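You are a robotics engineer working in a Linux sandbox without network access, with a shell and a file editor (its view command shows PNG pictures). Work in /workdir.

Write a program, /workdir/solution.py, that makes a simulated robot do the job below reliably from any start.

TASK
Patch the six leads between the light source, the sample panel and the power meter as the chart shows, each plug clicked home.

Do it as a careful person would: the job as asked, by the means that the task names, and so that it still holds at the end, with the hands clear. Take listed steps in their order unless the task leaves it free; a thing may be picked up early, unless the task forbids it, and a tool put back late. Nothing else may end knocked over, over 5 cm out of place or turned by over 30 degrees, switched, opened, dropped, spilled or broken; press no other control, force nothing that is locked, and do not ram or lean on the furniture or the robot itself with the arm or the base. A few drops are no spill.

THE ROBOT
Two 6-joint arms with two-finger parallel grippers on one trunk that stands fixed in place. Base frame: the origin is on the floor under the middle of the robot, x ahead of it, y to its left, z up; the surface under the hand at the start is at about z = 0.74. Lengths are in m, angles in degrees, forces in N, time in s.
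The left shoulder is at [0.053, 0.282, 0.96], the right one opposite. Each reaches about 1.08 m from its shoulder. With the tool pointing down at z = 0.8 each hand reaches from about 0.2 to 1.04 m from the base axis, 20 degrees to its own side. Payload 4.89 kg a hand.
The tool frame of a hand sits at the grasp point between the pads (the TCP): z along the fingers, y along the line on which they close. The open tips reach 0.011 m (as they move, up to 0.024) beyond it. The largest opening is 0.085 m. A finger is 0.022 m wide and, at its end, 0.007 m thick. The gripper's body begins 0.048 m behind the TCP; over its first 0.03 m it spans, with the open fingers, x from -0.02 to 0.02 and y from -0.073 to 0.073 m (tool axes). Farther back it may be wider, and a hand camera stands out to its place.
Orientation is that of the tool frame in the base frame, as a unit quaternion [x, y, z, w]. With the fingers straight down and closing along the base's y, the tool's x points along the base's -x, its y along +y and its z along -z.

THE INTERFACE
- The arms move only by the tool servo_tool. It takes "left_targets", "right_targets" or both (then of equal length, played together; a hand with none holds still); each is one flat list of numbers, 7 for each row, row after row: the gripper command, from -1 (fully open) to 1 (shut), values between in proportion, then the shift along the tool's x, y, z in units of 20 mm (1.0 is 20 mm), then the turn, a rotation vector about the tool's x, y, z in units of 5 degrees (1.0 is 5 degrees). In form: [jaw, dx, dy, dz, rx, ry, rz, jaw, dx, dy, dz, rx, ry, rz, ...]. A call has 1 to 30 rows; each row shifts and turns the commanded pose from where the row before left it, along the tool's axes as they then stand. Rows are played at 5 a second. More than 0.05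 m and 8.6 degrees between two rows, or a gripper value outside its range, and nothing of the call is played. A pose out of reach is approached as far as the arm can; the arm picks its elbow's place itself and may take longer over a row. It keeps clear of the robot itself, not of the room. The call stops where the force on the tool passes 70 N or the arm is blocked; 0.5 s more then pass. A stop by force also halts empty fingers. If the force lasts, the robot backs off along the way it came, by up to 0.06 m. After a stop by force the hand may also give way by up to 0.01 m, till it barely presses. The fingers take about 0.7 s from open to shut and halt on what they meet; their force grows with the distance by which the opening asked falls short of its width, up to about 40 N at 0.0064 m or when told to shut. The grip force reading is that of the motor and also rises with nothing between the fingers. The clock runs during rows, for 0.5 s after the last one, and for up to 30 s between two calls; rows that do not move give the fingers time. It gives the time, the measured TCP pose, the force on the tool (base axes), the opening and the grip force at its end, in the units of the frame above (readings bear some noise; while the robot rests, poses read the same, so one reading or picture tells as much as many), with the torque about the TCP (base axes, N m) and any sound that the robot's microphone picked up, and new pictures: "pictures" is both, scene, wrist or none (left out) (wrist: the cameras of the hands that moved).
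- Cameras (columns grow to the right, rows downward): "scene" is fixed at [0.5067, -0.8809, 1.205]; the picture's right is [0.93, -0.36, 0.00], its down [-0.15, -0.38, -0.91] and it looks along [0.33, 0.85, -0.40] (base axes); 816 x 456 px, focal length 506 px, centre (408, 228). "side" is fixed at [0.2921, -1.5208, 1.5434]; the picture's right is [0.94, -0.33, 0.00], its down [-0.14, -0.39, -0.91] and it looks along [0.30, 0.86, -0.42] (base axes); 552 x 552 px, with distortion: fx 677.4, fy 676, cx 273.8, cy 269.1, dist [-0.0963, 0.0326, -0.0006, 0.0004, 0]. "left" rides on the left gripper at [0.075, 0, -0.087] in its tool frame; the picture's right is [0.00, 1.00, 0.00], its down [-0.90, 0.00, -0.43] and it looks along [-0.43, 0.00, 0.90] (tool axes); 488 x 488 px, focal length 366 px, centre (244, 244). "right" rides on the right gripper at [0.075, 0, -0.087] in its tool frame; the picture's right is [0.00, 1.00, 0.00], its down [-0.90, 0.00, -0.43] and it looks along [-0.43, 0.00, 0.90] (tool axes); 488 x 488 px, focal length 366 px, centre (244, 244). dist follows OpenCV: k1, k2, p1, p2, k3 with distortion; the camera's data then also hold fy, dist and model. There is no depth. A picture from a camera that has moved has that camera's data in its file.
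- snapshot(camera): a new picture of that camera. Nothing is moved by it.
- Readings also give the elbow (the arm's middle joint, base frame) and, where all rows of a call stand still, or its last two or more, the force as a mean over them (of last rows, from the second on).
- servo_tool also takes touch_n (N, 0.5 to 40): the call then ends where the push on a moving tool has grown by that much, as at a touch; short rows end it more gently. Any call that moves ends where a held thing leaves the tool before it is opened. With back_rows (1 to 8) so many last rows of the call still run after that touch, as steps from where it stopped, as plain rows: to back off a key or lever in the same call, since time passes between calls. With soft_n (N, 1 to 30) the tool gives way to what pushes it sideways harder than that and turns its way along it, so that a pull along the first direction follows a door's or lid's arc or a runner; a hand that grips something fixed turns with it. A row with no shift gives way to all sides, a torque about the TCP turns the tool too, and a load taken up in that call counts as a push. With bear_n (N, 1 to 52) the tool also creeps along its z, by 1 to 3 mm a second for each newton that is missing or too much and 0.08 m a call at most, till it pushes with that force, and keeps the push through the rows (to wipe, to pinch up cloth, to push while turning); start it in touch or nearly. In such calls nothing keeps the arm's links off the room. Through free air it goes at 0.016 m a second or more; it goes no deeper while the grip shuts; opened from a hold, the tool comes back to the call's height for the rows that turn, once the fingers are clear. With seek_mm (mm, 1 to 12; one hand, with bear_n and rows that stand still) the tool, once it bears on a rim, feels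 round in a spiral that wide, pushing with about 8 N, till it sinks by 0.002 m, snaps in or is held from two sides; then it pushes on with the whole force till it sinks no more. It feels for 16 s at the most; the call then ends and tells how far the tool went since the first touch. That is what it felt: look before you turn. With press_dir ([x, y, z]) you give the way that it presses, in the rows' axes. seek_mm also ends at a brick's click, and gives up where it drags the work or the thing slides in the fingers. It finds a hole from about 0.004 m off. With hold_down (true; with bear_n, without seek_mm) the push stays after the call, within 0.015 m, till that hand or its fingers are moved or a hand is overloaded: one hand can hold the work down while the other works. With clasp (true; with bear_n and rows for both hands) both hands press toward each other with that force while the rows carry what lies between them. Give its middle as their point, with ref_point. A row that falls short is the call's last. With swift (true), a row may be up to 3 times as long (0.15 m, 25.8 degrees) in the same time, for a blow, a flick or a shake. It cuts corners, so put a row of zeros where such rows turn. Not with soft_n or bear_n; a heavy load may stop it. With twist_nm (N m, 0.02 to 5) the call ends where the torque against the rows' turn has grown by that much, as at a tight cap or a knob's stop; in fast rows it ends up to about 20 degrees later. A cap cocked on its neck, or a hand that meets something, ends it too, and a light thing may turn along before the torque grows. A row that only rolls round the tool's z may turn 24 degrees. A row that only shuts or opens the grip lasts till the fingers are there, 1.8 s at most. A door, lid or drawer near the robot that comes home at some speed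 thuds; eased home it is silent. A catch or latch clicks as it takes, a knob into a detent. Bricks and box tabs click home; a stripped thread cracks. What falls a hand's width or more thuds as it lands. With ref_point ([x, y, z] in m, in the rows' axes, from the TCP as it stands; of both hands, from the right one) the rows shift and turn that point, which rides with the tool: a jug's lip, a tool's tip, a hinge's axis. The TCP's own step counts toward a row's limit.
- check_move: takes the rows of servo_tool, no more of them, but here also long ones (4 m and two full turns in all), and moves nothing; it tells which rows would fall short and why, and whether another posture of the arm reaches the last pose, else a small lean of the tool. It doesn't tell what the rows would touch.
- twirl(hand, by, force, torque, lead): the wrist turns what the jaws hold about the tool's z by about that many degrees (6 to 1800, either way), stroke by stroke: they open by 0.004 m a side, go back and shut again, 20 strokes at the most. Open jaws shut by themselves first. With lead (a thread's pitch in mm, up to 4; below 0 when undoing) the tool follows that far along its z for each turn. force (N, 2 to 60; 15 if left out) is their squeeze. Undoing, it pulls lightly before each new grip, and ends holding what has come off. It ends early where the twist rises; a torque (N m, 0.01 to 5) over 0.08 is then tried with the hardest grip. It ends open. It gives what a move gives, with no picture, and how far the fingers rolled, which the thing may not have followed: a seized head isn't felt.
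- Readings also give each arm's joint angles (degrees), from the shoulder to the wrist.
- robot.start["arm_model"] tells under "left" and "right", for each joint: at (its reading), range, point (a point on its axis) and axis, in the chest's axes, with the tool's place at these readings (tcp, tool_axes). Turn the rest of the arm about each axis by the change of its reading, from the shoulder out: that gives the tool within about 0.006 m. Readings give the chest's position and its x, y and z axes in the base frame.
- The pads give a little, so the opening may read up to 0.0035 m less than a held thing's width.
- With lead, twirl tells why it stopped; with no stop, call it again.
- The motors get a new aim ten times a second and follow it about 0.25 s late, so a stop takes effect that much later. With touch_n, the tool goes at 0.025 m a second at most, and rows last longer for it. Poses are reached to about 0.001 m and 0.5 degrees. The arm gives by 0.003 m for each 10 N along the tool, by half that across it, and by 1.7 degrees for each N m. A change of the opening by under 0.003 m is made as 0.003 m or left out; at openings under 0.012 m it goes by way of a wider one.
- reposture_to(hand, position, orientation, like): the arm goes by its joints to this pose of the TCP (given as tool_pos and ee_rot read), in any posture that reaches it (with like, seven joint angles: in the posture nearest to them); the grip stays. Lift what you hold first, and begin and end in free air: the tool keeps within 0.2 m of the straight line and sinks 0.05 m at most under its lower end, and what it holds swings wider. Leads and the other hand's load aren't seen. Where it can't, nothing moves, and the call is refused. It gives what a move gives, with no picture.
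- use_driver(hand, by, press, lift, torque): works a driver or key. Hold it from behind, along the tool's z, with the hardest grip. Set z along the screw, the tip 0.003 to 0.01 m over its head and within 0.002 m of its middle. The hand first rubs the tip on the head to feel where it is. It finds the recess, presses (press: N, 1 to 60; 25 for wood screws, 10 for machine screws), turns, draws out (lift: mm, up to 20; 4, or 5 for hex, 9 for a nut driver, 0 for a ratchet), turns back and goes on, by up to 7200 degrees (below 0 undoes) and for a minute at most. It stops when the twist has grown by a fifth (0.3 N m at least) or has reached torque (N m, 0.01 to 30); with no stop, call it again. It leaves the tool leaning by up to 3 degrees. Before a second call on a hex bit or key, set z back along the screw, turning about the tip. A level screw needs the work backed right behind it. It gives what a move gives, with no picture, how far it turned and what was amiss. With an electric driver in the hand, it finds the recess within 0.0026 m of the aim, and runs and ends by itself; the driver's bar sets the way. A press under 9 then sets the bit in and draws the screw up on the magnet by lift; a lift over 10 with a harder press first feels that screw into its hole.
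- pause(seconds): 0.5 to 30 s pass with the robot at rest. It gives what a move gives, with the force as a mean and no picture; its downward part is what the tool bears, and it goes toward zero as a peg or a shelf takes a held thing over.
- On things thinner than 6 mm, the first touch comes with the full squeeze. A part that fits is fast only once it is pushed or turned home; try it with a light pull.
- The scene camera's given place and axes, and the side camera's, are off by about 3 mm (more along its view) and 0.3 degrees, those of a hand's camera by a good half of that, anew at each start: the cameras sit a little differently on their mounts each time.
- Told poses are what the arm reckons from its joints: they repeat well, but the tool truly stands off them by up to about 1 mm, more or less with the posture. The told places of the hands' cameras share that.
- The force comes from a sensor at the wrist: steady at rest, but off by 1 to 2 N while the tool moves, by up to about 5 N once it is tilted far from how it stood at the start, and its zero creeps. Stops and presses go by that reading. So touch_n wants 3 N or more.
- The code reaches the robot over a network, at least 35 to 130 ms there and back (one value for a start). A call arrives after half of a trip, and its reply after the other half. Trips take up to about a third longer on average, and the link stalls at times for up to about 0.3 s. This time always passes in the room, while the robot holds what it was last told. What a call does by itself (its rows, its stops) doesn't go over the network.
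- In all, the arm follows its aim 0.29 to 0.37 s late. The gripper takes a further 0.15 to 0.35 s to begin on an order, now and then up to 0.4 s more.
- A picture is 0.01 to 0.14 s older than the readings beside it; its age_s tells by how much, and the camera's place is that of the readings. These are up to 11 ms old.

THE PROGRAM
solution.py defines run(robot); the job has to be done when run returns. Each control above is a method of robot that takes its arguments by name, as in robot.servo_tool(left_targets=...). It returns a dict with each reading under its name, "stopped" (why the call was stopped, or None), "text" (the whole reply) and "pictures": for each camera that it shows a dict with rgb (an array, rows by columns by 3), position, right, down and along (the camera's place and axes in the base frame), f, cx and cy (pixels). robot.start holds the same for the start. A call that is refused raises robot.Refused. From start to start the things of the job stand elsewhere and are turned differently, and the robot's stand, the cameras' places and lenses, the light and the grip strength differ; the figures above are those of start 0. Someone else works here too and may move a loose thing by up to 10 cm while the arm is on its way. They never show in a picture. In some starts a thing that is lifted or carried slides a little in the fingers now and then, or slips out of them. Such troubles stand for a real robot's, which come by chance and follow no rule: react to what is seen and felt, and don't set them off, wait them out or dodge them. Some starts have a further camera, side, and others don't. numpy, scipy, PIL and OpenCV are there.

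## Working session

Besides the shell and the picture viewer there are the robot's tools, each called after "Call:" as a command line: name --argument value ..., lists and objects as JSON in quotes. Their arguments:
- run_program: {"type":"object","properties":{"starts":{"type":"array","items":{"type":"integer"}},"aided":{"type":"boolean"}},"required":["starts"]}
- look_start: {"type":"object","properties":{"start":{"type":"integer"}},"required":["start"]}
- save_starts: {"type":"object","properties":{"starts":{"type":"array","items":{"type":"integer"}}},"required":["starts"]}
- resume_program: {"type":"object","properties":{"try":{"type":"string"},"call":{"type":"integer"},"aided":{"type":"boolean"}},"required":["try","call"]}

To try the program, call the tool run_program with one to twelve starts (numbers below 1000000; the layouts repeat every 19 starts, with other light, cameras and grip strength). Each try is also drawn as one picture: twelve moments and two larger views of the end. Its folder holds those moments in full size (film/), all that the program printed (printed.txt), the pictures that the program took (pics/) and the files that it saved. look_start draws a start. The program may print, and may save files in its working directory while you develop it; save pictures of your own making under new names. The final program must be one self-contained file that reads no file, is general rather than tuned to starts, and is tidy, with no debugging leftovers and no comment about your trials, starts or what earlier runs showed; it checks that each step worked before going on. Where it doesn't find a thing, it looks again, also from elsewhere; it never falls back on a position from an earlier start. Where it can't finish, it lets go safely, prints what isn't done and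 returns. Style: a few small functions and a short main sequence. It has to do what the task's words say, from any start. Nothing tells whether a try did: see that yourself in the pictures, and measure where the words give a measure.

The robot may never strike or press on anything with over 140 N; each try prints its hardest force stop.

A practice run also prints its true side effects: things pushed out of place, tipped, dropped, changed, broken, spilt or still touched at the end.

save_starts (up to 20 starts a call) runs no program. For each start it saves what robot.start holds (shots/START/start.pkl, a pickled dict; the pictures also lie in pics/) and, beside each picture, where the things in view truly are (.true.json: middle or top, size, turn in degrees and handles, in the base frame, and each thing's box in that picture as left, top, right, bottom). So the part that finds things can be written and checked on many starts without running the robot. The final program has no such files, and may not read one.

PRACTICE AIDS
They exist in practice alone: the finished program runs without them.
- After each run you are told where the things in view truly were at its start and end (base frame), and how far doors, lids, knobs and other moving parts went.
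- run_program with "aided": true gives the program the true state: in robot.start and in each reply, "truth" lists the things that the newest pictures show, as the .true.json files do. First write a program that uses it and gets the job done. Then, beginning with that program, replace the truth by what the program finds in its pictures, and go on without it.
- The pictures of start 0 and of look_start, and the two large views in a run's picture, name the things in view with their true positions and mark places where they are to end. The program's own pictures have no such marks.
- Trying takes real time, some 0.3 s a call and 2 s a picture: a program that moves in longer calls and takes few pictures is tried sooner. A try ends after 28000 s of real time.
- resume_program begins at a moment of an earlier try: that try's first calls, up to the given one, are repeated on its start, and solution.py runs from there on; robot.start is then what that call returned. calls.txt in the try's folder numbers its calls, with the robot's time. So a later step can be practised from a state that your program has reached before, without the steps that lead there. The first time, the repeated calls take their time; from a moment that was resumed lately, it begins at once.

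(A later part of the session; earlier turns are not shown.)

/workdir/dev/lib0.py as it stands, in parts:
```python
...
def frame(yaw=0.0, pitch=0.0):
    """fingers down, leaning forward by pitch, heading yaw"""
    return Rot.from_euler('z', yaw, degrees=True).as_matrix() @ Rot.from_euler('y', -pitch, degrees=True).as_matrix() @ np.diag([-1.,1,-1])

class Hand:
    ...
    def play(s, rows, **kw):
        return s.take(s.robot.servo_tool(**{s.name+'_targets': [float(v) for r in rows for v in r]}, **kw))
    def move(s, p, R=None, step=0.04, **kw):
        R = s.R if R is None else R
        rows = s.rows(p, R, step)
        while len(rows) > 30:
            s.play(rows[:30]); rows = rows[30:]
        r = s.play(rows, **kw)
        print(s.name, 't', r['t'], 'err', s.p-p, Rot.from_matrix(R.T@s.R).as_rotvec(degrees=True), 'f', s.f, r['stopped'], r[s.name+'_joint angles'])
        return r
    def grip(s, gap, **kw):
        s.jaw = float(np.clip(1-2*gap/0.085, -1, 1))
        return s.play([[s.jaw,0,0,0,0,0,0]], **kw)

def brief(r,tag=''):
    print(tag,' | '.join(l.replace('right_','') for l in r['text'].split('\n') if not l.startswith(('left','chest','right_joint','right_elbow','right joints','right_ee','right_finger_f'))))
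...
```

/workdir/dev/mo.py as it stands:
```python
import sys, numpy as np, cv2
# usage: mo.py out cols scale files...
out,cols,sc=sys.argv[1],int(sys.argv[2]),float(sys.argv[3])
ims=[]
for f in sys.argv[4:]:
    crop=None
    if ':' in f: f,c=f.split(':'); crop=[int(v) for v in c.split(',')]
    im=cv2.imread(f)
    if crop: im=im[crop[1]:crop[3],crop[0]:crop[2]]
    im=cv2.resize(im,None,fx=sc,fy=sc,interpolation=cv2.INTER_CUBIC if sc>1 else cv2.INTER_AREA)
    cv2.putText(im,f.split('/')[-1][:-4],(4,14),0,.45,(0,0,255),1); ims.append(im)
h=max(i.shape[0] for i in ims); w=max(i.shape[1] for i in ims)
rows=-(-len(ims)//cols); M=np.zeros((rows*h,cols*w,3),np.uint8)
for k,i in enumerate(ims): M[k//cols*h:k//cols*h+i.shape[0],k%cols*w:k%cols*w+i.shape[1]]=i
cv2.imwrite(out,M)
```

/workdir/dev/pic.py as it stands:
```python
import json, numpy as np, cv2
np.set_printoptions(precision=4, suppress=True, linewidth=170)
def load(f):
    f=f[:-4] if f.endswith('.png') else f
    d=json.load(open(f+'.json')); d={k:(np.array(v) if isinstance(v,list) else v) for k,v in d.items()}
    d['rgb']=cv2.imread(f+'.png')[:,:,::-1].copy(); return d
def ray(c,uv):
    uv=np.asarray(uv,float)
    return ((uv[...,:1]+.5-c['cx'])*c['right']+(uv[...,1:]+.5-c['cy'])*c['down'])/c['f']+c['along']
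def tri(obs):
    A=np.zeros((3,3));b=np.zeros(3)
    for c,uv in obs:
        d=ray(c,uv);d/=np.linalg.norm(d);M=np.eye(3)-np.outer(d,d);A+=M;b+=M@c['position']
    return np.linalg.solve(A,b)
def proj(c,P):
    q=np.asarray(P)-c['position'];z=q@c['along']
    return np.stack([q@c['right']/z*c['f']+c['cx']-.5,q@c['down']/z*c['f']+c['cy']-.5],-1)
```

View /workdir/dev/a.png

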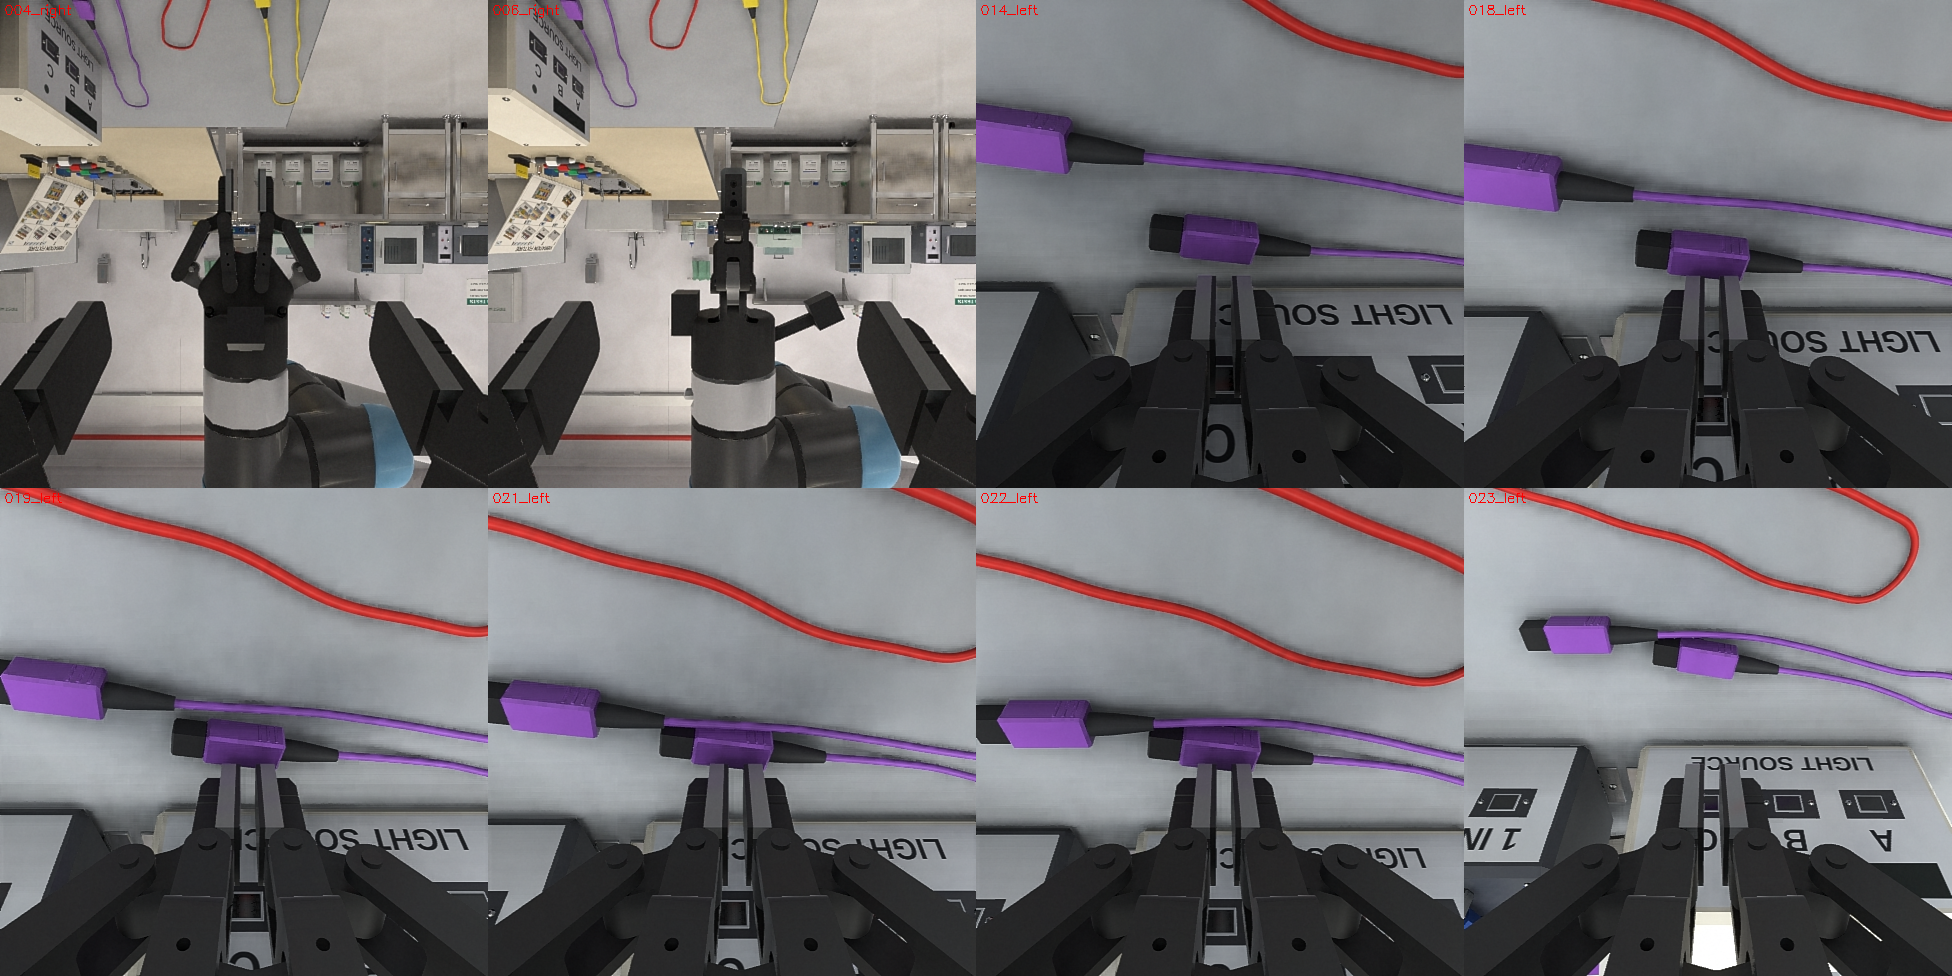

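```bash
cd /workdir; sed -i "s/^        print(s.name, 't'/        if VERB: print(s.name, 't'/" dev/lib0.py; echo "VERB=False" >> dev/lib0.py
cat dev/lib0.py > solution.py; cat >> solution.py <<'E'

def run(robot):
    R = Hand(robot,'right'); L = Hand(robot,'left')
    still=lambda H,**kw:H.play([[H.jaw,0,0,0,0,0,0]]*2,**kw)
    r = L.move([0.55,0.45,1.05], frame())
    pit=10
    c=np.array([0.814,-0.108,0.7455]); hd=82
    u=np.array([np.cos(np.radians(hd)),np.sin(np.radians(hd)),0])
    F=frame(hd,pit)
    R.jaw=1-2*0.024/0.085
    tcp=c-F[:,2]*0.024
    R.move(tcp+[0,0,0.08],F); still(R,pictures='wrist')
    R.move(tcp+[0,0,0.005],F)
    r=R.move(tcp+[0,0,-0.01],F,touch_n=4); brief(r,'touch')
    r=R.move(R.p+[0,0,0.0015],F)
    r=R.grip(0); brief(still(R,pictures='wrist'))
    off=R.R.T@(c+u*0.031-R.p); print('tip in tool',off)
    r=R.move(R.p+[0,0,0.07],F); still(R,pictures='wrist')
    F=frame(0,pit)
    port=np.array([0.905,0.009,0.785])
    R.move(port-F@off+[-0.06,0,0.02],F); still(R,pictures='wrist')
    def tip(): return (R.p+R.R@off-port)*1000
    def attempt(dy,dz,**kw):
        R.move(port-F@off+[-0.005,dy/1000,dz/1000],F)
        R.move(port-F@off+[-0.004,dy/1000,dz/1000],F)
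        t0=tip()
        d=R.R.T@np.array([0.002,0,0])/0.02
        r=R.play([[1,*d,0,0,0]]*5,**kw)
        print((dy,dz),kw,t0.round(1),tip().round(1),R.f,r['t'],(r['stopped'] or '')[:60], r.get('heard'))
        R.play([[1,*(-d),0,0,0]]*int(np.ceil((tip()[0]+4)/2)))
    for dy,dz in [(0,0),(1,0),(-1,0),(0,1),(0,-1),(1.5,0),(-1.5,0),(0,1.5),(0,-1.5),(2,0),(-2,0),(0,2),(0,-2),(2.7,0),(-2.7,0),(0,2.7),(0,-2.7)]:
        attempt(dy,dz,touch_n=8)
    still(R,pictures='wrist')
    for dy,dz in [(2,2),(-3,-1),(1,-3)]:
        R.move(port-F@off+[-0.005,dy/1000,dz/1000],F)
        d=R.R.T@np.array([1.,0,0])
        R.play([[1,*(d*.1),0,0,0]]*4,touch_n=3)
        r=R.play([[1,0,0,0,0,0,0]]*3,bear_n=8,seek_mm=4,press_dir=[float(v) for v in d],pictures='wrist'); brief(r,str((dy,dz))); print(tip())
        R.play([[1,*(-d*.1),0,0,0]]*int(np.ceil((tip()[0]+7)/2)))
    still(R,pictures='wrist')
E
```

```text
(no output)
```

Call:
run_program --starts '[0]'

```text
start 0: the program ran to its end; ended at 132 s after 94 calls; force stops 0; side effects: wl orange a is still touched; picture: runs/008_start0/film.png
truly, at the start (base frame, m): yellow test lead middle [0.669, 0.237, 0.742]; yellow test plug middle [0.682, 0.036, 0.745], turned -172.0 degrees; yellow test plug middle [0.705, 0.105, 0.745], turned -172.0 degrees; orange test lead middle [0.804, -0.302, 0.743]; orange test plug middle [0.814, -0.108, 0.745], turned -8.0 degrees; orange test plug middle [0.837, -0.177, 0.745], turned -8.0 degrees; purple test lead middle [0.878, 0.256, 0.742]; purple test plug middle [0.831, 0.064, 0.745], turned 170.0 degrees; purple test plug middle [0.874, 0.123, 0.745], turned 170.0 degrees; green test lead middle [0.789, -0.448, 0.742]; green test plug middle [0.751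, -0.252, 0.745], turned 7.0 degrees; green test plug middle [0.791, -0.313, 0.745], turned 7.0 degrees; red test lead middle [0.76, 0.072, 0.742]; red test plug middle [0.69, -0.115, 0.745], turned 164.0 degrees; red test plug middle [0.739, -0.061, 0.745], turned 164.0 degrees; blue test lead middle [0.672, -0.422, 0.742]
truly, at the end (base frame, m): yellow test lead middle [0.669, 0.237, 0.742]; yellow test plug middle [0.682, 0.036, 0.745], turned -172.0 degrees; yellow test plug middle [0.705, 0.105, 0.745], turned -172.0 degrees; orange test lead middle [0.802, -0.193, 0.75]; orange test plug middle [0.866, 0.01, 0.786], turned -90.0 degrees; orange test plug middle [0.839, -0.175, 0.745], turned 6.0 degrees; purple test lead middle [0.878, 0.256, 0.742]; purple test plug middle [0.831, 0.064, 0.745], turned 170.0 degrees; purple test plug middle [0.874, 0.123, 0.745], turned 170.0 degrees; green test lead middle [0.789, -0.448, 0.742]; green test plug middle [0.75, -0.252, 0.745], turned 5.0 degrees; green test plug middle [0.791, -0.313, 0.745], turned 7.0 degrees; red test lead middle [0.76, 0.072, 0.742]; red test plug middle [0.69, -0.115, 0.745], turned 164.0 degrees; red test plug middle [0.739, -0.061, 0.745], turned 164.0 degrees; blue test lead middle [0.672, -0.422, 0.742]
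nd): the force on the tool changed None
(0, 1.5) {'touch_n': 8} [-4.1 -0.3  1.8] [3.7 0.4 0.8] [-7.3  1.  -0.2] 53.9  None
(0, -1.5) {'touch_n': 8} [-4.   0.7 -2.1] [ 0.   0.3 -1.7] [-1.9 -0.3 -0.6] 58.7 stopped in row 5 (right hand): the force on the tool changed None
(2, 0) {'touch_n': 8} [-4.7  2.5  0.6] [ 0.7  1.6 -0.2] [-1.8 -0.2 -0.4] 63.4 stopped in row 5 (right hand): the force on the tool changed None
(-2, 0) {'touch_n': 8} [-4.6 -2.7 -0.6] [ 0.2 -2.2 -0.4] [-0.8  0.2 -0.3] 68.1 stopped in row 5 (right hand): the force on the tool changed None
(0, 2) {'touch_n': 8} [-4.7  0.5  2.4] [3.2 0.5 0.9] [-6.6  0.5 -1.2] 72.8  None
(0, -2) {'touch_n': 8} [-3.9  0.2 -1.5] [ 0.   0.2 -1.8] [-1.4 -0.2 -0.4] 77.5 stopped in row 5 (right hand): the force on the tool changed None
(2.7, 0) {'touch_n': 8} [-3.4  2.3  0.8] [0.  2.8 1.1] [-1.6 -0.3 -0.3] 82.0 stopped in row 5 (right hand): the force on the tool changed None
(-2.7, 0) {'touch_n': 8} [-4.3 -2.6  0. ] [ 0.  -2.7 -0.8] [-1.8  0.2  0.1] 86.6 stopped in row 5 (right hand): the force on the tool changed None
(0, 2.7) {'touch_n': 8} [-3.8  0.1  1.9] [3.8 0.6 0.8] [-7.8  0.  -1.1] 91.3  None
(0, -2.7) {'touch_n': 8} [-4.8 -0.1 -2.9] [-0.1 -0.1 -3.1] [-2.4  0.2  0.3] 96.2 stopped in row 5 (right hand): the force on the tool changed None
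(2, 2) t: 105.1 | tool_pos: [0.8761, 0.0094, 0.8073] | ft_force: [-0.8, 0.0, -0.3] | mean force: [-7.05, -0.84, -0.69] | wrist_torque: [0.02, -0.02, 0.0] | finger_gap: 0.0145 | the right tool went since the first touch: [0.0055, -0.0006, 0.0003] | stopped in row 3 (right hand): it sank and bears again, or is held from two sides; the commanded pose is now the measured one
[6.4832 0.4506 1.0719]
(-3, -1) t: 116.5 | tool_pos: [0.8757, 0.0097, 0.8076] | ft_force: [-1.6, 0.0, -0.1] | mean force: [-7.62, -0.32, 0.53] | wrist_torque: [-0.01, -0.08, -0.01] | finger_gap: 0.0145 | the right tool went since the first touch: [0.0063, 0.0038, 0.0026] | stopped in row 3 (right hand): it sank and bears again, or is held from two sides; the commanded pose is now the measured one
[5.8264 0.8924 0.9504]
(1, -3) t: 128.8 | tool_pos: [0.8761, 0.0092, 0.8071] | ft_force: [-1.5, 0.4, -0.1] | mean force: [-8.07, -0.13, 0.22] | wrist_torque: [-0.01, -0.13, 0.0] | finger_gap: 0.0145 | the right tool went since the first touch: [0.0066, -0.0009, 0.0044] | stopped in row 3 (right hand): it sank and bears again, or is held from two sides; the commanded pose is now the measured one
[6.5682 0.5455 1.017 ]
```

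```bash
cd /workdir; D=$(ls -d runs/* | tail -1); cut -c1-420 $D/printed.txt | head -12;  python3 dev/mo.py dev/a.png 5 2 $(for f in $(ls $D/pics/*_right.png | grep -v 000_); do echo $f:150,170,340,400; done)
```

```text
touch t: 8.2 | tool_pos: [0.8136, -0.1129, 0.7648] | ft_force: [-1.0, 0.5, 0.0] | wrist_torque: [-0.08, -0.03, -0.01] | finger_gap: 0.0237 | stopped in row 1 (right hand): the force on the tool changed by as much as was asked; the commanded pose now lies on the row's line, as far along as the tool got
 t: 11.4 | tool_pos: [0.8136, -0.1128, 0.766] | ft_force: [-0.5, 0.6, -1.1] | mean force: [-0.44, 0.69, -1.31] | wrist_torque: [-0.06, -0.09, -0.01] | finger_gap: 0.0145
tip in tool [-0.0317  0.0003  0.0264]
(0, 0) {'touch_n': 8} [-4.4  0.9  0.8] [1.9 0.3 0.8] [-0.2  0.1  0.7] 21.1 stopped in row 5 (right hand): the force on the tool changed None
(1, 0) {'touch_n': 8} [-3.6  1.1  0.2] [1.6 0.5 1. ] [ 0.1 -0.6  0. ] 25.7 stopped in row 5 (right hand): the force on the tool changed None
(-1, 0) {'touch_n': 8} [-4.3 -0.6  0.1] [ 1.  -0.2  0.6] [-1.5  1.2  0.1] 30.3 stopped in row 5 (right hand): the force on the tool changed None
(0, 1) {'touch_n': 8} [-4.  -0.6  1.1] [3.8 0.4 0.7] [-7.2  0.1  1.1] 35.0  None
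(0, -1) {'touch_n': 8} [-5.  -0.4 -1. ] [1.  0.3 0.8] [-0.5  0.5  2.7] 39.9 stopped in row 5 (right hand): the force on the tool changed None
(1.5, 0) {'touch_n': 8} [-3.9  0.9 -0.3] [1.3 1.1 0.5] [-0.6  0.   1.9] 44.5 stopped in row 5 (right hand): the force on the tool changed None
(-1.5, 0) {'touch_n': 8} [-3.9 -1.8  0.7] [ 0.1 -1.5 -1. ] [-0.8  0.3 -0.3] 49.2 stopped in row 5 (right hand): the force on the tool changed None
(0, 1.5) {'touch_n': 8} [-4.1 -0.3  1.8] [3.7 0.4 0.8] [-7.3  1.  -0.2] 53.9  None
(0, -1.5) {'touch_n': 8} [-4.   0.7 -2.1] [ 0.   0.3 -1.7] [-1.9 -0.3 -0.6] 58.7 stopped in row 5 (right hand): the force on the tool changed None
```

View /workdir/dev/a.png

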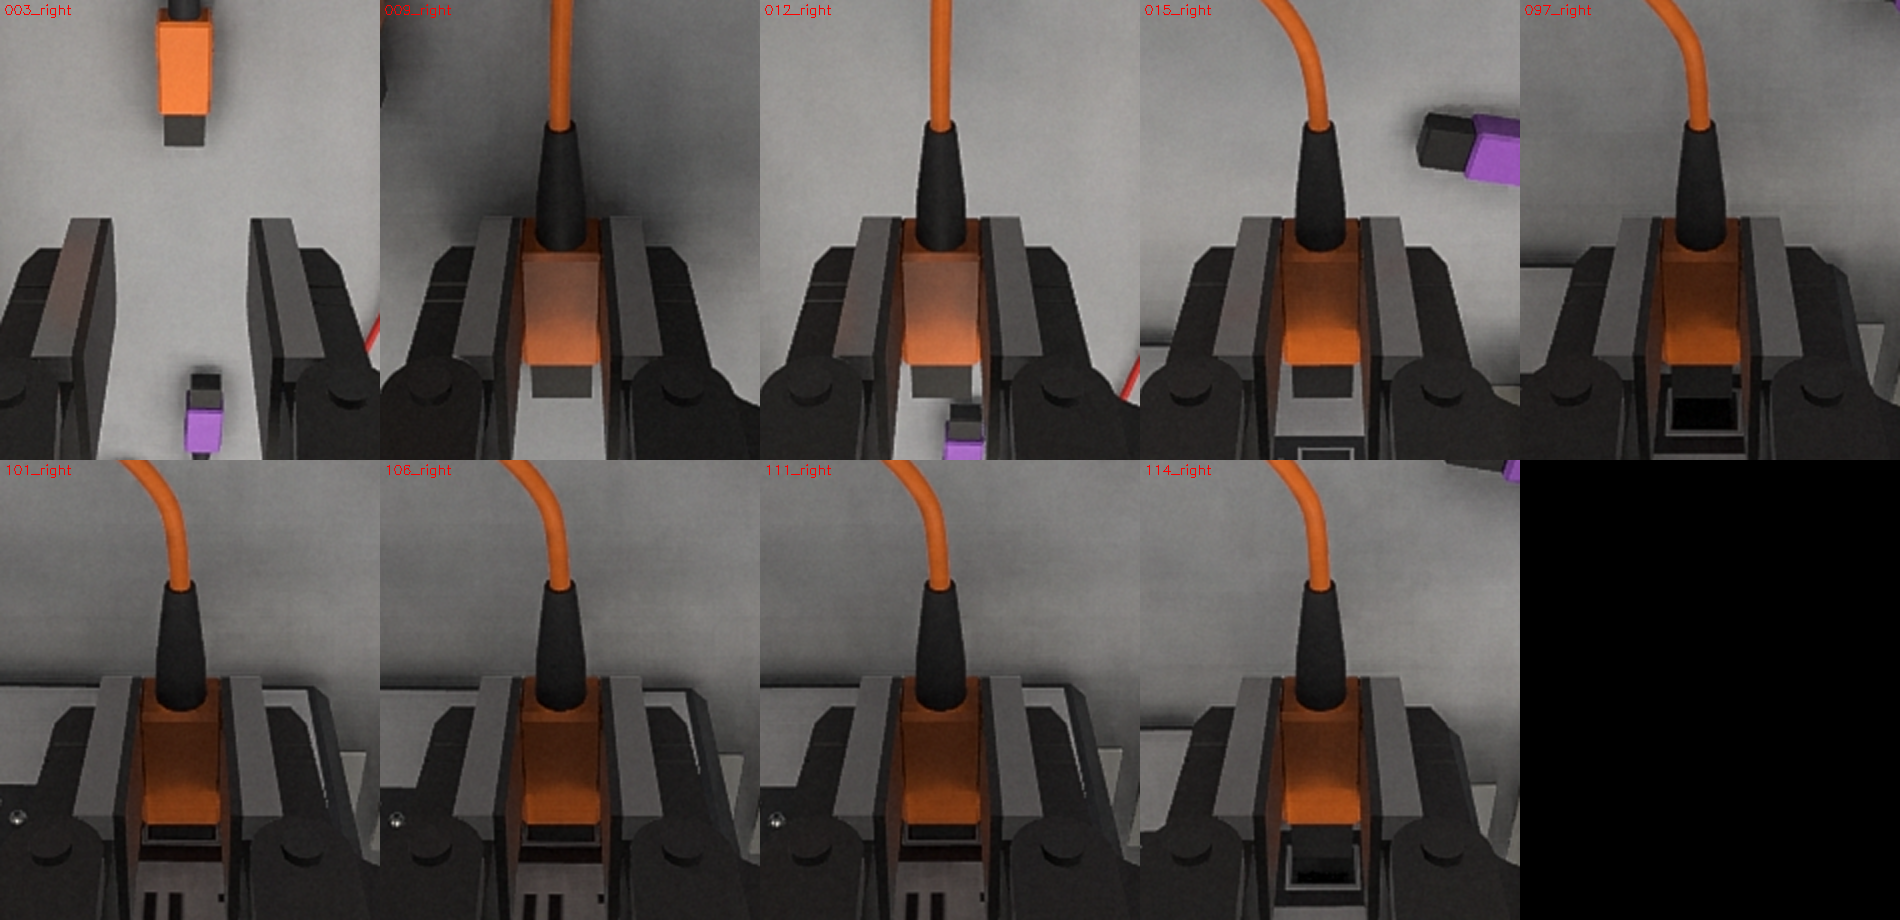

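```bash
cd /workdir; python3 dev/mo.py dev/a.png 4 3.6 runs/002_start0/pics/012_right.png:20,280,140,480 runs/002_start0/pics/012_right.png:348,280,468,480 runs/002_start0/pics/003_right.png:20,280,140,480 shots/5/pics/000_left.png:348,280,468,480
cat > dev/t3.py <<'E'
import sys; sys.path.insert(0,'dev')
from pic import *
from scipy.ndimage import map_coordinates, gaussian_filter
for s in range(19):
  for h in ('left','right'):
    c=load(f'shots/{s}/pics/000_{h}'); g=c['rgb'].astype(float).mean(2)
    m=cv2.morphologyEx((g<55).astype(np.uint8),cv2.MORPH_OPEN,np.ones((3,3)))
    n,l=cv2.connectedComponents(m)
    o=[]
    for x,sg in ((60,1),(428,-1)):
        k=(l==l[400,x]); k[:270]=0; k[380:]=0
        if sg>0:k[:,140:]=0
        else:k[:,:348]=0
        v,u=np.nonzero(k)
        if len(v): o+= [v.min(), (u*sg).max()*sg]
    print(s,h,*o,end=' | ')
  print()
E
python3 dev/t3.py
```

```text
0 left 297 125 297 370 | 0 right 302 110 302 369 | 
1 left 294 108 293 368 | 1 right 301 120 300 360 | 
2 left 298 116 299 372 | 2 right 296 118 295 366 | 
3 left 296 139 296 373 | 3 right 302 113 303 364 | 
4 left 293 139 293 366 | 4 right 301 115 300 376 | 
5 left 297 118 301 368 | 5 right 300 118 299 372 | 
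6 left 296 113 296 367 | 6 right 298 120 299 367 | 
7 left 305 119 305 372 | 7 right 294 121 294 372 | 
8 left 302 115 301 369 | 8 right 295 114 295 348 | 
9 left 295 139 296 364 | 9 right 297 107 298 368 | 
10 left 301 109 300 374 | 10 right 299 122 298 364 | 
11 left 299 124 299 376 | 11 right 311 113 312 362 | 
12 left 299 117 300 374 | 12 right 294 116 294 376 | 
13 left 297 117 298 370 | 13 right 303 114 303 363 | 
14 left 299 119 298 369 | 14 right 302 111 301 367 | 
15 left 298 125 298 377 | 15 right 297 114 297 372 | 
16 left 294 119 295 368 | 16 right 301 113 301 363 | 
17 left 297 117 298 371 | 17 right 297 124 297 373 | 
18 left 300 111 299 366 | 18 right 305 112 306 377 | 
```

View /workdir/dev/a.png

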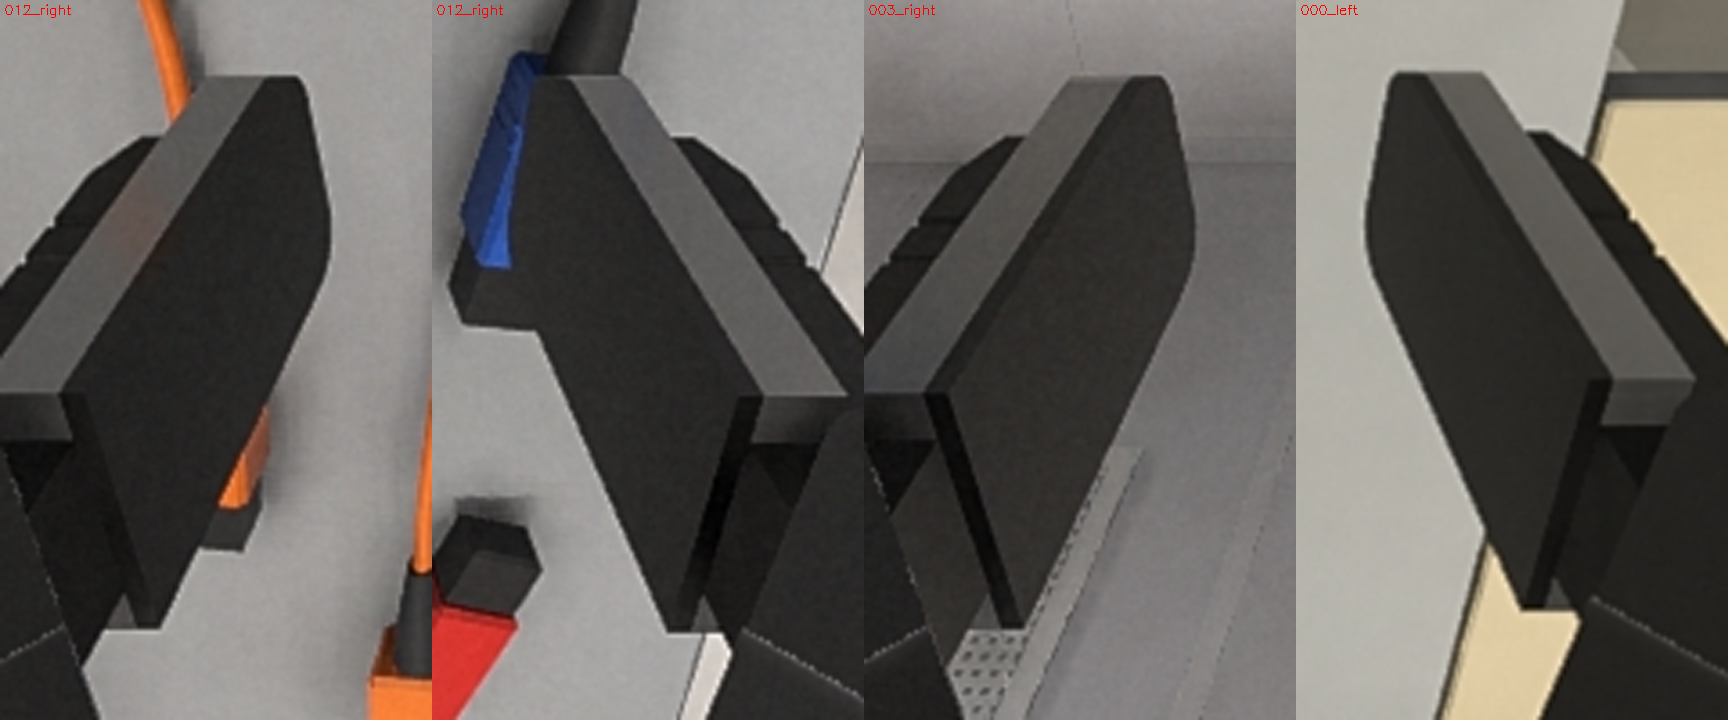

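```bash
cd /workdir; cat > dev/t4.py <<'E'
import sys; sys.path.insert(0,'dev')
from pic import *
import collections
H=collections.defaultdict(list)
for s in range(19):
  for h in ('left','right'):
    c=load(f'shots/{s}/pics/000_{h}'); T=json.load(open(f'shots/{s}/pics/000_{h}.true.json'))['things']
    im=cv2.GaussianBlur(c['rgb'].astype(np.float32),(0,0),0.8)
    G=np.stack(np.meshgrid(np.linspace(.68,.84,30),np.linspace(-.25,.25,60)+c['position'][1],[.74]),-1).reshape(-1,3)
    uv=proj(c,G).round().astype(int); ok=(uv>0).all(1)&(uv[:,0]<488)&(uv[:,1]<295); tb=np.median(im[uv[ok,1],uv[ok,0]],0)
    print(s,h,tb.round(),end=' | ')
    hsv=cv2.cvtColor(im/tb,cv2.COLOR_RGB2HSV)
    for t in T:
        if 'plug' not in t['name']: continue
        a=np.radians(t['yaw']+90); u=np.array([np.cos(a),np.sin(a),0]); P=np.array(t['centre'])
        q=proj(c,np.array([P+u*.004+[0,0,.005],P+u*.025+[0,0,.003],P-u*.018])).round().astype(int)
        if (q<2).any() or (q[:,0]>485).any() or (q[:,1]>293).any(): continue
        H[t['name']].append([*hsv[q[0,1],q[0,0]],hsv[q[1,1],q[1,0],2],hsv[q[2,1],q[2,0],2]])
  print()
for k,v in H.items():
    v=np.array(v); v[:,0]=(v[:,0]+30)%360-30; print(k,len(v),'\n',np.percentile(v,[0,10,50,90,100],axis=0).T.round(2))
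E
python3 dev/t4.py
```

```text
0 left [165. 170. 171.] | 0 right [165. 163. 161.] | 
1 left [171. 168. 162.] | 1 right [144. 144. 139.] | 
2 left [171. 170. 170.] | 2 right [135. 135. 134.] | 
3 left [145. 144. 144.] | 3 right [156. 158. 159.] | 
4 left [142. 149. 151.] | 4 right [169. 174. 175.] | 
5 left [166. 161. 150.] | 5 right [168. 168. 172.] | 
6 left [155. 159. 156.] | 6 right [139. 137. 131.] | 
7 left [170. 174. 177.] | 7 right [170. 174. 175.] | 
8 left [179. 184. 186.] | 8 right [161. 158. 157.] | 
9 left [143. 137. 136.] | 9 right [162. 165. 165.] | 
10 left [187. 182. 173.] | 10 right [177. 170. 164.] | 
11 left [142. 142. 142.] | 11 right [152. 154. 153.] | 
12 left [158. 163. 164.] | 12 right [154. 157. 155.] | 
13 left [139. 147. 149.] | 13 right [157. 157. 155.] | 
14 left [132. 137. 139.] | 14 right [160. 162. 162.] | 
15 left [176. 172. 174.] | 15 right [155. 160. 159.] | 
16 left [158. 158. 157.] | 16 right [160. 163. 165.] | 
17 left [161. 158. 153.] | 17 right [163. 160. 156.] | 
18 left [164. 165. 164.] | 18 right [163. 165. 170.] | 
yellow test plug 50 
 [[51.82 52.51 53.26 54.58 58.96]
 [ 0.69  0.76  0.8   0.83  0.84]
 [ 1.33  1.38  1.44  1.47  1.58]
 [ 0.27  0.29  0.33  0.42  0.87]
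 [ 0.27  0.3   0.34  0.47  0.72]]
orange test plug 8 
 [[19.9  20.32 23.64 24.58 24.74]
 [ 0.71  0.74  0.8   0.83  0.83]
 [ 0.75  0.87  1.44  1.5   1.54]
 [ 0.29  0.31  0.34  0.75  1.24]
 [ 0.24  0.25  0.35  0.74  0.76]]
green test plug 32 
 [[106.97 107.63 108.28 108.97 110.56]
 [  0.55   0.59   0.64   0.65   0.66]
 [  0.6    1.07   1.13   1.16   1.18]
 [  0.26   0.28   0.31   0.43   0.93]
 [  0.26   0.29   0.33   0.53   0.79]]
red test plug 37 
 [[1.52 1.81 2.15 2.44 2.64]
 [0.54 0.76 0.78 0.79 0.81]
 [1.01 1.27 1.3  1.32 1.35]
 [0.22 0.28 0.32 0.45 1.06]
 [0.24 0.27 0.35 0.49 0.85]]
purple test plug 7 
 [[277.67 278.07 279.62 279.85 279.94]
 [  0.51   0.52   0.53   0.54   0.55]
 [  1.08   1.11   1.15   1.17   1.18]
 [  0.28   0.29   0.32   0.35   0.36]
 [  0.29   0.3    0.34   0.42   0.45]]
```

```bash
cd /workdir; cat > dev/p1_core.py <<'E'
"""Patch six fibre leads between the light source, the sample panel and the power meter as the chart shows."""
from dataclasses import dataclass

import cv2
import numpy as np
from scipy.ndimage import map_coordinates
from scipy.optimize import least_squares, minimize
from scipy.spatial.transform import Rotation

PORT_NAMES = ["A", "B", "C", "1 IN", "1 OUT", "2 IN", "2 OUT", "3 IN", "3 OUT", "X", "Y", "Z"]
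HUES = {"red": (2, 10), "orange": (23, 11), "yellow": (53, 15),
        "green": (108, 30), "blue": (221, 20), "purple": (279, 25)}  # middle and half width, degrees
UP = np.array([0.0, 0.0, 1.0])

# Sizes of the equipment (m). Places along a plug count from its middle toward its tip.
BENCH = 0.74
PORT_HEIGHT, PORT_PITCH, PLATE = 0.045, 0.044, (0.030, 0.018)
PLUG_TIP, PLUG_WIDTH, PLUG_HEIGHT = 0.031, 0.014, 0.011

# The gripper (m, degrees).
FINGERTIP, FINGER_HALF = 0.0237, 0.011
WIDE, STRADDLE = 0.085, 0.024
LEAN = 10.0


def heading(yaw):
    return np.array([np.cos(np.radians(yaw)), np.sin(np.radians(yaw)), 0.0])


def wrap(angle):
    return (angle + 180.0) % 360.0 - 180.0


def frame(yaw, lean, roll=0.0):
    """Tool axes with the fingers down, leaning toward the heading yaw and rolled about that heading."""
    return Rotation.from_euler("ZXY", [yaw, roll, -lean], degrees=True).as_matrix() * [-1, 1, -1]


# ---------------------------------------------------------------- moving

class Hand:
    def __init__(self, robot, name):
        self.robot, self.name = robot, name
        self.side = 1 if name == "left" else -1
        self.jaw = -1.0
        self.camera_shift = np.zeros(3)
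        self.read(robot.start)

    def read(self, reply):
        self.reply = reply
        self.position = np.array(reply[self.name + "_tool_pos"], float)
        self.axes = Rotation.from_quat(reply[self.name + "_ee_rot"]).as_matrix()
        self.force = np.array(reply[self.name + "_ft_force"], float)
        self.gap = reply[self.name + "_finger_gap"]

    @property
    def angles(self):
        yaw, roll, back = Rotation.from_matrix(self.axes * [-1, 1, -1]).as_euler("ZXY", degrees=True)
        return np.array([yaw, -back, roll])

    def set_gap(self, gap):
        """The opening that the next rows ask for."""
        self.jaw = 1.0 - 2.0 * gap / WIDE

    def play(self, rows, picture=False, **options):
        """Play rows of (shift, turn); true if all of them ran."""
        for first in range(0, len(rows), 30):
            flat = [float(v) for row in rows[first:first + 30] for v in (self.jaw, *row)]
            shown = "wrist" if picture and first + 30 >= len(rows) else "none"
            self.read(self.robot.servo_tool(**{self.name + "_targets": flat}, pictures=shown, **options))
            LOG(self, len(rows), options)  #DEV
            if self.reply["stopped"]:
                return False
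        return True

    def rows(self, path, step):
        """Rows along straight lines through poses given as (position, (yaw, lean[, roll]))."""
        rows, here = [], np.r_[self.position, self.angles]
        for position, angles in path:
            there = np.r_[position, angles, 0.0][:6]
            change = there - here
            count = int(max(np.linalg.norm(change[:3]) / step, np.abs(change[3:]).sum() / 8.4)) + 1
            for k in range(count):
                before, after = (frame(*(here + change * i / count)[3:]) for i in (k, k + 1))
                turn = Rotation.from_matrix(before.T @ after).as_rotvec(degrees=True)
                rows.append([*(change[:3] / count @ before / 0.02), *(turn / 5.0)])
            here = there
        return rows

    def move(self, *path, step=0.048, **options):
        return self.play(self.rows(path, step), **options)

    def shift(self, by, **options):
        return self.move((self.position + by, self.angles), **options)

    def grip(self, gap):
        self.set_gap(gap)
        self.play([[0.0] * 6])

    def look(self, *path, step=0.048):
        """Move, come to rest and take a picture with the hand's camera."""
        self.play(self.rows(path, step) + [[0.0] * 6], picture=True)
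        pictures = self.reply.get("pictures") or self.robot.snapshot(camera=self.name)["pictures"]
        return View(pictures[self.name], self.camera_shift)

    def reaches(self, position, angles):
        """Whether the arm gets there with its elbow still bent and its wrist within range."""
        along = frame(*angles)[:, 2]
        wrist = position - 0.242 * along - [0.06, 0.42 * self.side, 0.96]
        radius = np.sqrt(max(wrist[0] ** 2 + wrist[1] ** 2 - 0.134 ** 2, 1e-4))
        bearing = np.degrees(np.arctan2(wrist[1], wrist[0]) + self.side * np.arctan2(0.134, radius))
        link = np.cross(along, heading(bearing + 90.0))
        link *= 0.1 / np.linalg.norm(link)
        stretch = np.hypot(radius - link @ heading(bearing), wrist[2] - link[2])
        return stretch < 0.80 and abs(angles[0] - bearing) < 160.0

    def park(self):
        spot = np.array([0.58, 0.46 * self.side, 1.03])
        if np.linalg.norm(self.position - spot) > 0.02:
            self.move((np.r_[self.position[:2], max(self.position[2], 0.90)], self.angles), (spot, (0.0, 0.0)))


# ---------------------------------------------------------------- seeing

class View:
    """A hand camera's picture, balanced so that grey things are grey, and its geometry."""

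    def __init__(self, picture, shift):
        self.axes = np.array([picture[key] for key in ("right", "down", "along")], float)
        self.eye = np.array(picture["position"], float) + shift @ self.axes
        self.focal, self.middle = picture["f"], np.array([picture["cx"], picture["cy"]]) - 0.5
        rgb = cv2.GaussianBlur(np.asarray(picture["rgb"], np.float32), (0, 0), 0.6)
        grey = (rgb.min(2) > 0.75 * rgb.max(2)) & (rgb.min(2) > 0.8 * np.median(rgb))
        self.rgb = rgb / np.median(rgb[grey] if grey.any() else rgb, axis=0)

    def pixels(self, points):
        seen = (points - self.eye) @ self.axes.T
        return seen[..., :2] / np.maximum(seen[..., 2:], 1e-3) * self.focal + self.middle

    def rays(self, pixels):
        return (pixels - self.middle) / self.focal @ self.axes[:2] + self.axes[2]

    def meet(self, pixels, point, normal):
        """Where the rays of these pixels meet a plane."""
        rays = self.rays(pixels)
        return self.eye + rays * ((point - self.eye) @ normal / (rays @ normal))[..., None]


def colour_maps(rgb):
    """How much (0 to 1) each pixel shows each lead's colour."""
    hue, saturation, value = cv2.split(cv2.cvtColor(rgb, cv2.COLOR_RGB2HSV))
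    vivid = np.clip((saturation - 0.17) / 0.15, 0, 1) * np.clip((saturation * value - 0.08) / 0.08, 0, 1)
    return {name: vivid * (np.abs(wrap(hue - middle)) < width) for name, (middle, width) in HUES.items()}


def camera_offset(views):
    """How far the camera sits off its told place (own axes), from where it sees the wide open fingers."""
    grey = np.max([view.rgb.mean(2) for view in views], axis=0)
    focal, middle = views[0].focal, views[0].middle
    tips, insides = [], []
    for image in (grey, grey[:, ::-1]):
        part = image[275:385, 70:150]
        level = 0.5 * (np.median(part[60:100, :20]) + np.median(part[60:100, -20:]))
        dark = np.clip(0.5 + (level - part) / level, 0, 1)
        rows = np.clip((dark[45:85] - 0.2) / 0.6, 0, 1).sum(1)
        inside = np.sort(rows)[-8:].mean()
        column = int(inside) - 11
        tips.append(275 + 55 - np.clip((dark[:55, column - 2:column + 3] - 0.2) / 0.6, 0, 1).sum(0).mean() - 0.5)
        insides.append(70 + inside - 0.5)
    left, right = insides[0], grey.shape[1] - 1 - insides[1]
    depth = WIDE * focal / (right - left)
    forward = 0.1223 - depth
    shift = np.array([(middle[0] - (left + right) / 2) * depth / focal,
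                      0.0172 - (np.mean(tips) - middle[1]) * (0.1145 - forward) / focal, forward])
    LOGV("fingers", np.round(tips, 1), round(left, 1), round(right, 1), shift * 1000)  #DEV
    return shift if abs(tips[0] - tips[1]) < 4 and np.abs(shift).max() < 0.009 else None


def find_plates(view):
    """Pixels and rough places of the dark plates that surround the sockets."""
    grey = view.rgb.mean(2)
    dark = grey < 0.6 * cv2.morphologyEx(grey, cv2.MORPH_CLOSE, np.ones((45, 45)))
    dark = cv2.morphologyEx(dark.astype(np.uint8), cv2.MORPH_CLOSE, np.ones((2, 2)))
    found = []
    for outline in cv2.findContours(dark, cv2.RETR_LIST, cv2.CHAIN_APPROX_NONE)[0]:
        area, moments = -cv2.contourArea(outline, True), cv2.moments(outline)
        if area < 150 or area < 0.85 * cv2.contourArea(cv2.convexHull(outline)):
            continue
        pixel = np.array([moments["m10"], moments["m01"]]) / moments["m00"] - 1.0
        if view.rays(pixel)[2] > -0.15 or outline.min() < 2 or outline.max() > grey.shape[0] - 3:
            continue
        place = view.meet(pixel, UP * (BENCH + PORT_HEIGHT), UP)
        size = np.ptp(view.meet(outline[:, 0].astype(float), place, heading(0.0)), axis=0)[1:]
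        if np.all(np.abs(size / PLATE - 1) < (0.2, 0.25)):
            found.append((pixel, place))
    return found


def fit_ports(view, rough):
    """The true places and the heading of three neighbouring sockets, or None if not all are seen."""
    plates = find_plates(view)
    nearest = [min(plates, key=lambda plate: abs(plate[1][1] - place[1]), default=None) for place in rough]
    if any(plate is None or np.linalg.norm(plate[1] - place) > 0.02 for plate, place in zip(nearest, rough)):
        return None

    def places(pose):
        return pose[:3] + np.outer([1, 0, -1], PORT_PITCH * heading(pose[3] + 90.0))

    pixels = np.array([pixel for pixel, _ in nearest])
    fit = least_squares(lambda pose: (view.pixels(places(pose)) - pixels).ravel(), np.r_[rough[1], 0.0],
                        x_scale=[0.001, 0.001, 0.001, 1.0])
    LOGV("ports", fit.x, fit.fun)  #DEV
    return (places(fit.x), fit.x[3]) if np.abs(fit.fun).max() < 1.5 else None


def read_chart(view):
    """The colours of the lines that end at the chart's twelve port marks, from A to Z, or None."""
    value = view.rgb.max(2)
    mark = value < 0.5 * cv2.morphologyEx(value, cv2.MORPH_CLOSE, np.ones((15, 15)))
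    beyond = np.any([np.roll(mark, -rows, axis=0) for rows in (2, 3, 4)], axis=0)  # the picture is upside down
    ends, names = [], []
    for name, colour in colour_maps(view.rgb).items():
        line = cv2.morphologyEx((colour > 0.7).astype(np.uint8), cv2.MORPH_OPEN, np.ones((7, 1)))
        tips = cv2.dilate(line & beyond, np.ones((5, 5)))
        middles = cv2.connectedComponentsWithStats(tips)[3][1:]
        ends += list(middles)
        names += [name] * len(middles)
    ends = np.reshape(ends, (-1, 2))
    for first in ends:
        for last in ends[ends[:, 0] < first[0] - 120]:
            slope = (last[1] - first[1]) / (last[0] - first[0])
            off = np.abs(ends[:, 1] - first[1] - slope * (ends[:, 0] - first[0]))
            row = np.flatnonzero((off < 3.5) & (ends[:, 0] <= first[0]) & (ends[:, 0] >= last[0]))
            row = row[np.argsort(-ends[row, 0])]
            colours = [names[i] for i in row]
            if sorted(colours) == sorted(2 * list(HUES)) and set(np.argsort(np.diff(ends[row, 0]))[:2]) == {2, 8}:
                return colours
    return None

E
cat > dev/devlog.py <<'E'
np.set_printoptions(precision=4, suppress=True, linewidth=200)
def LOGV(*a):
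    print(*a)
def LOG(hand, n, options):
    r = hand.reply
    extra = [l for l in r['text'].split('\n') if not l.startswith(('left', 'right', 'chest', 't:'))]
    LOG.calls += 1
    print(f"  #{LOG.calls} t={r['t']} {hand.name[0]} n={n} p={hand.position} a={hand.angles.round(1)} f={hand.force} g={hand.gap*1000:.1f}",
          {k: v for k, v in options.items() if k != 'press_dir'} or '', 'PIC' if r.get('pictures') else '', ' | '.join(e[:130] for e in extra))
LOG.calls = 0
E
cat dev/p1_core.py dev/devlog.py > solution.py; cat >> solution.py <<'E'

def run(robot):
    L, R = Hand(robot, 'left'), Hand(robot, 'right')
    R.park()
    v=[L.look((np.array([0.76, 0.13, 0.93]), (0, 35)))]
    v.append(L.look((np.array([0.74, 0.0, 1.0]), (0, 65))))
    v.append(L.look((np.array([0.70, -0.05, 1.07]), (0, 0))))
    camera_offset(v)
    L.park()
    v=[R.look((np.array([0.76, -0.27, 0.93]), (0, 35)))]
    v.append(R.look((np.array([0.76, -0.08, 0.93]), (0, 35))))
    v.append(R.look((np.array([0.79, -0.15, 0.85]), (0, 30))))
    camera_offset(v)
E
```

```text
(no output)
```

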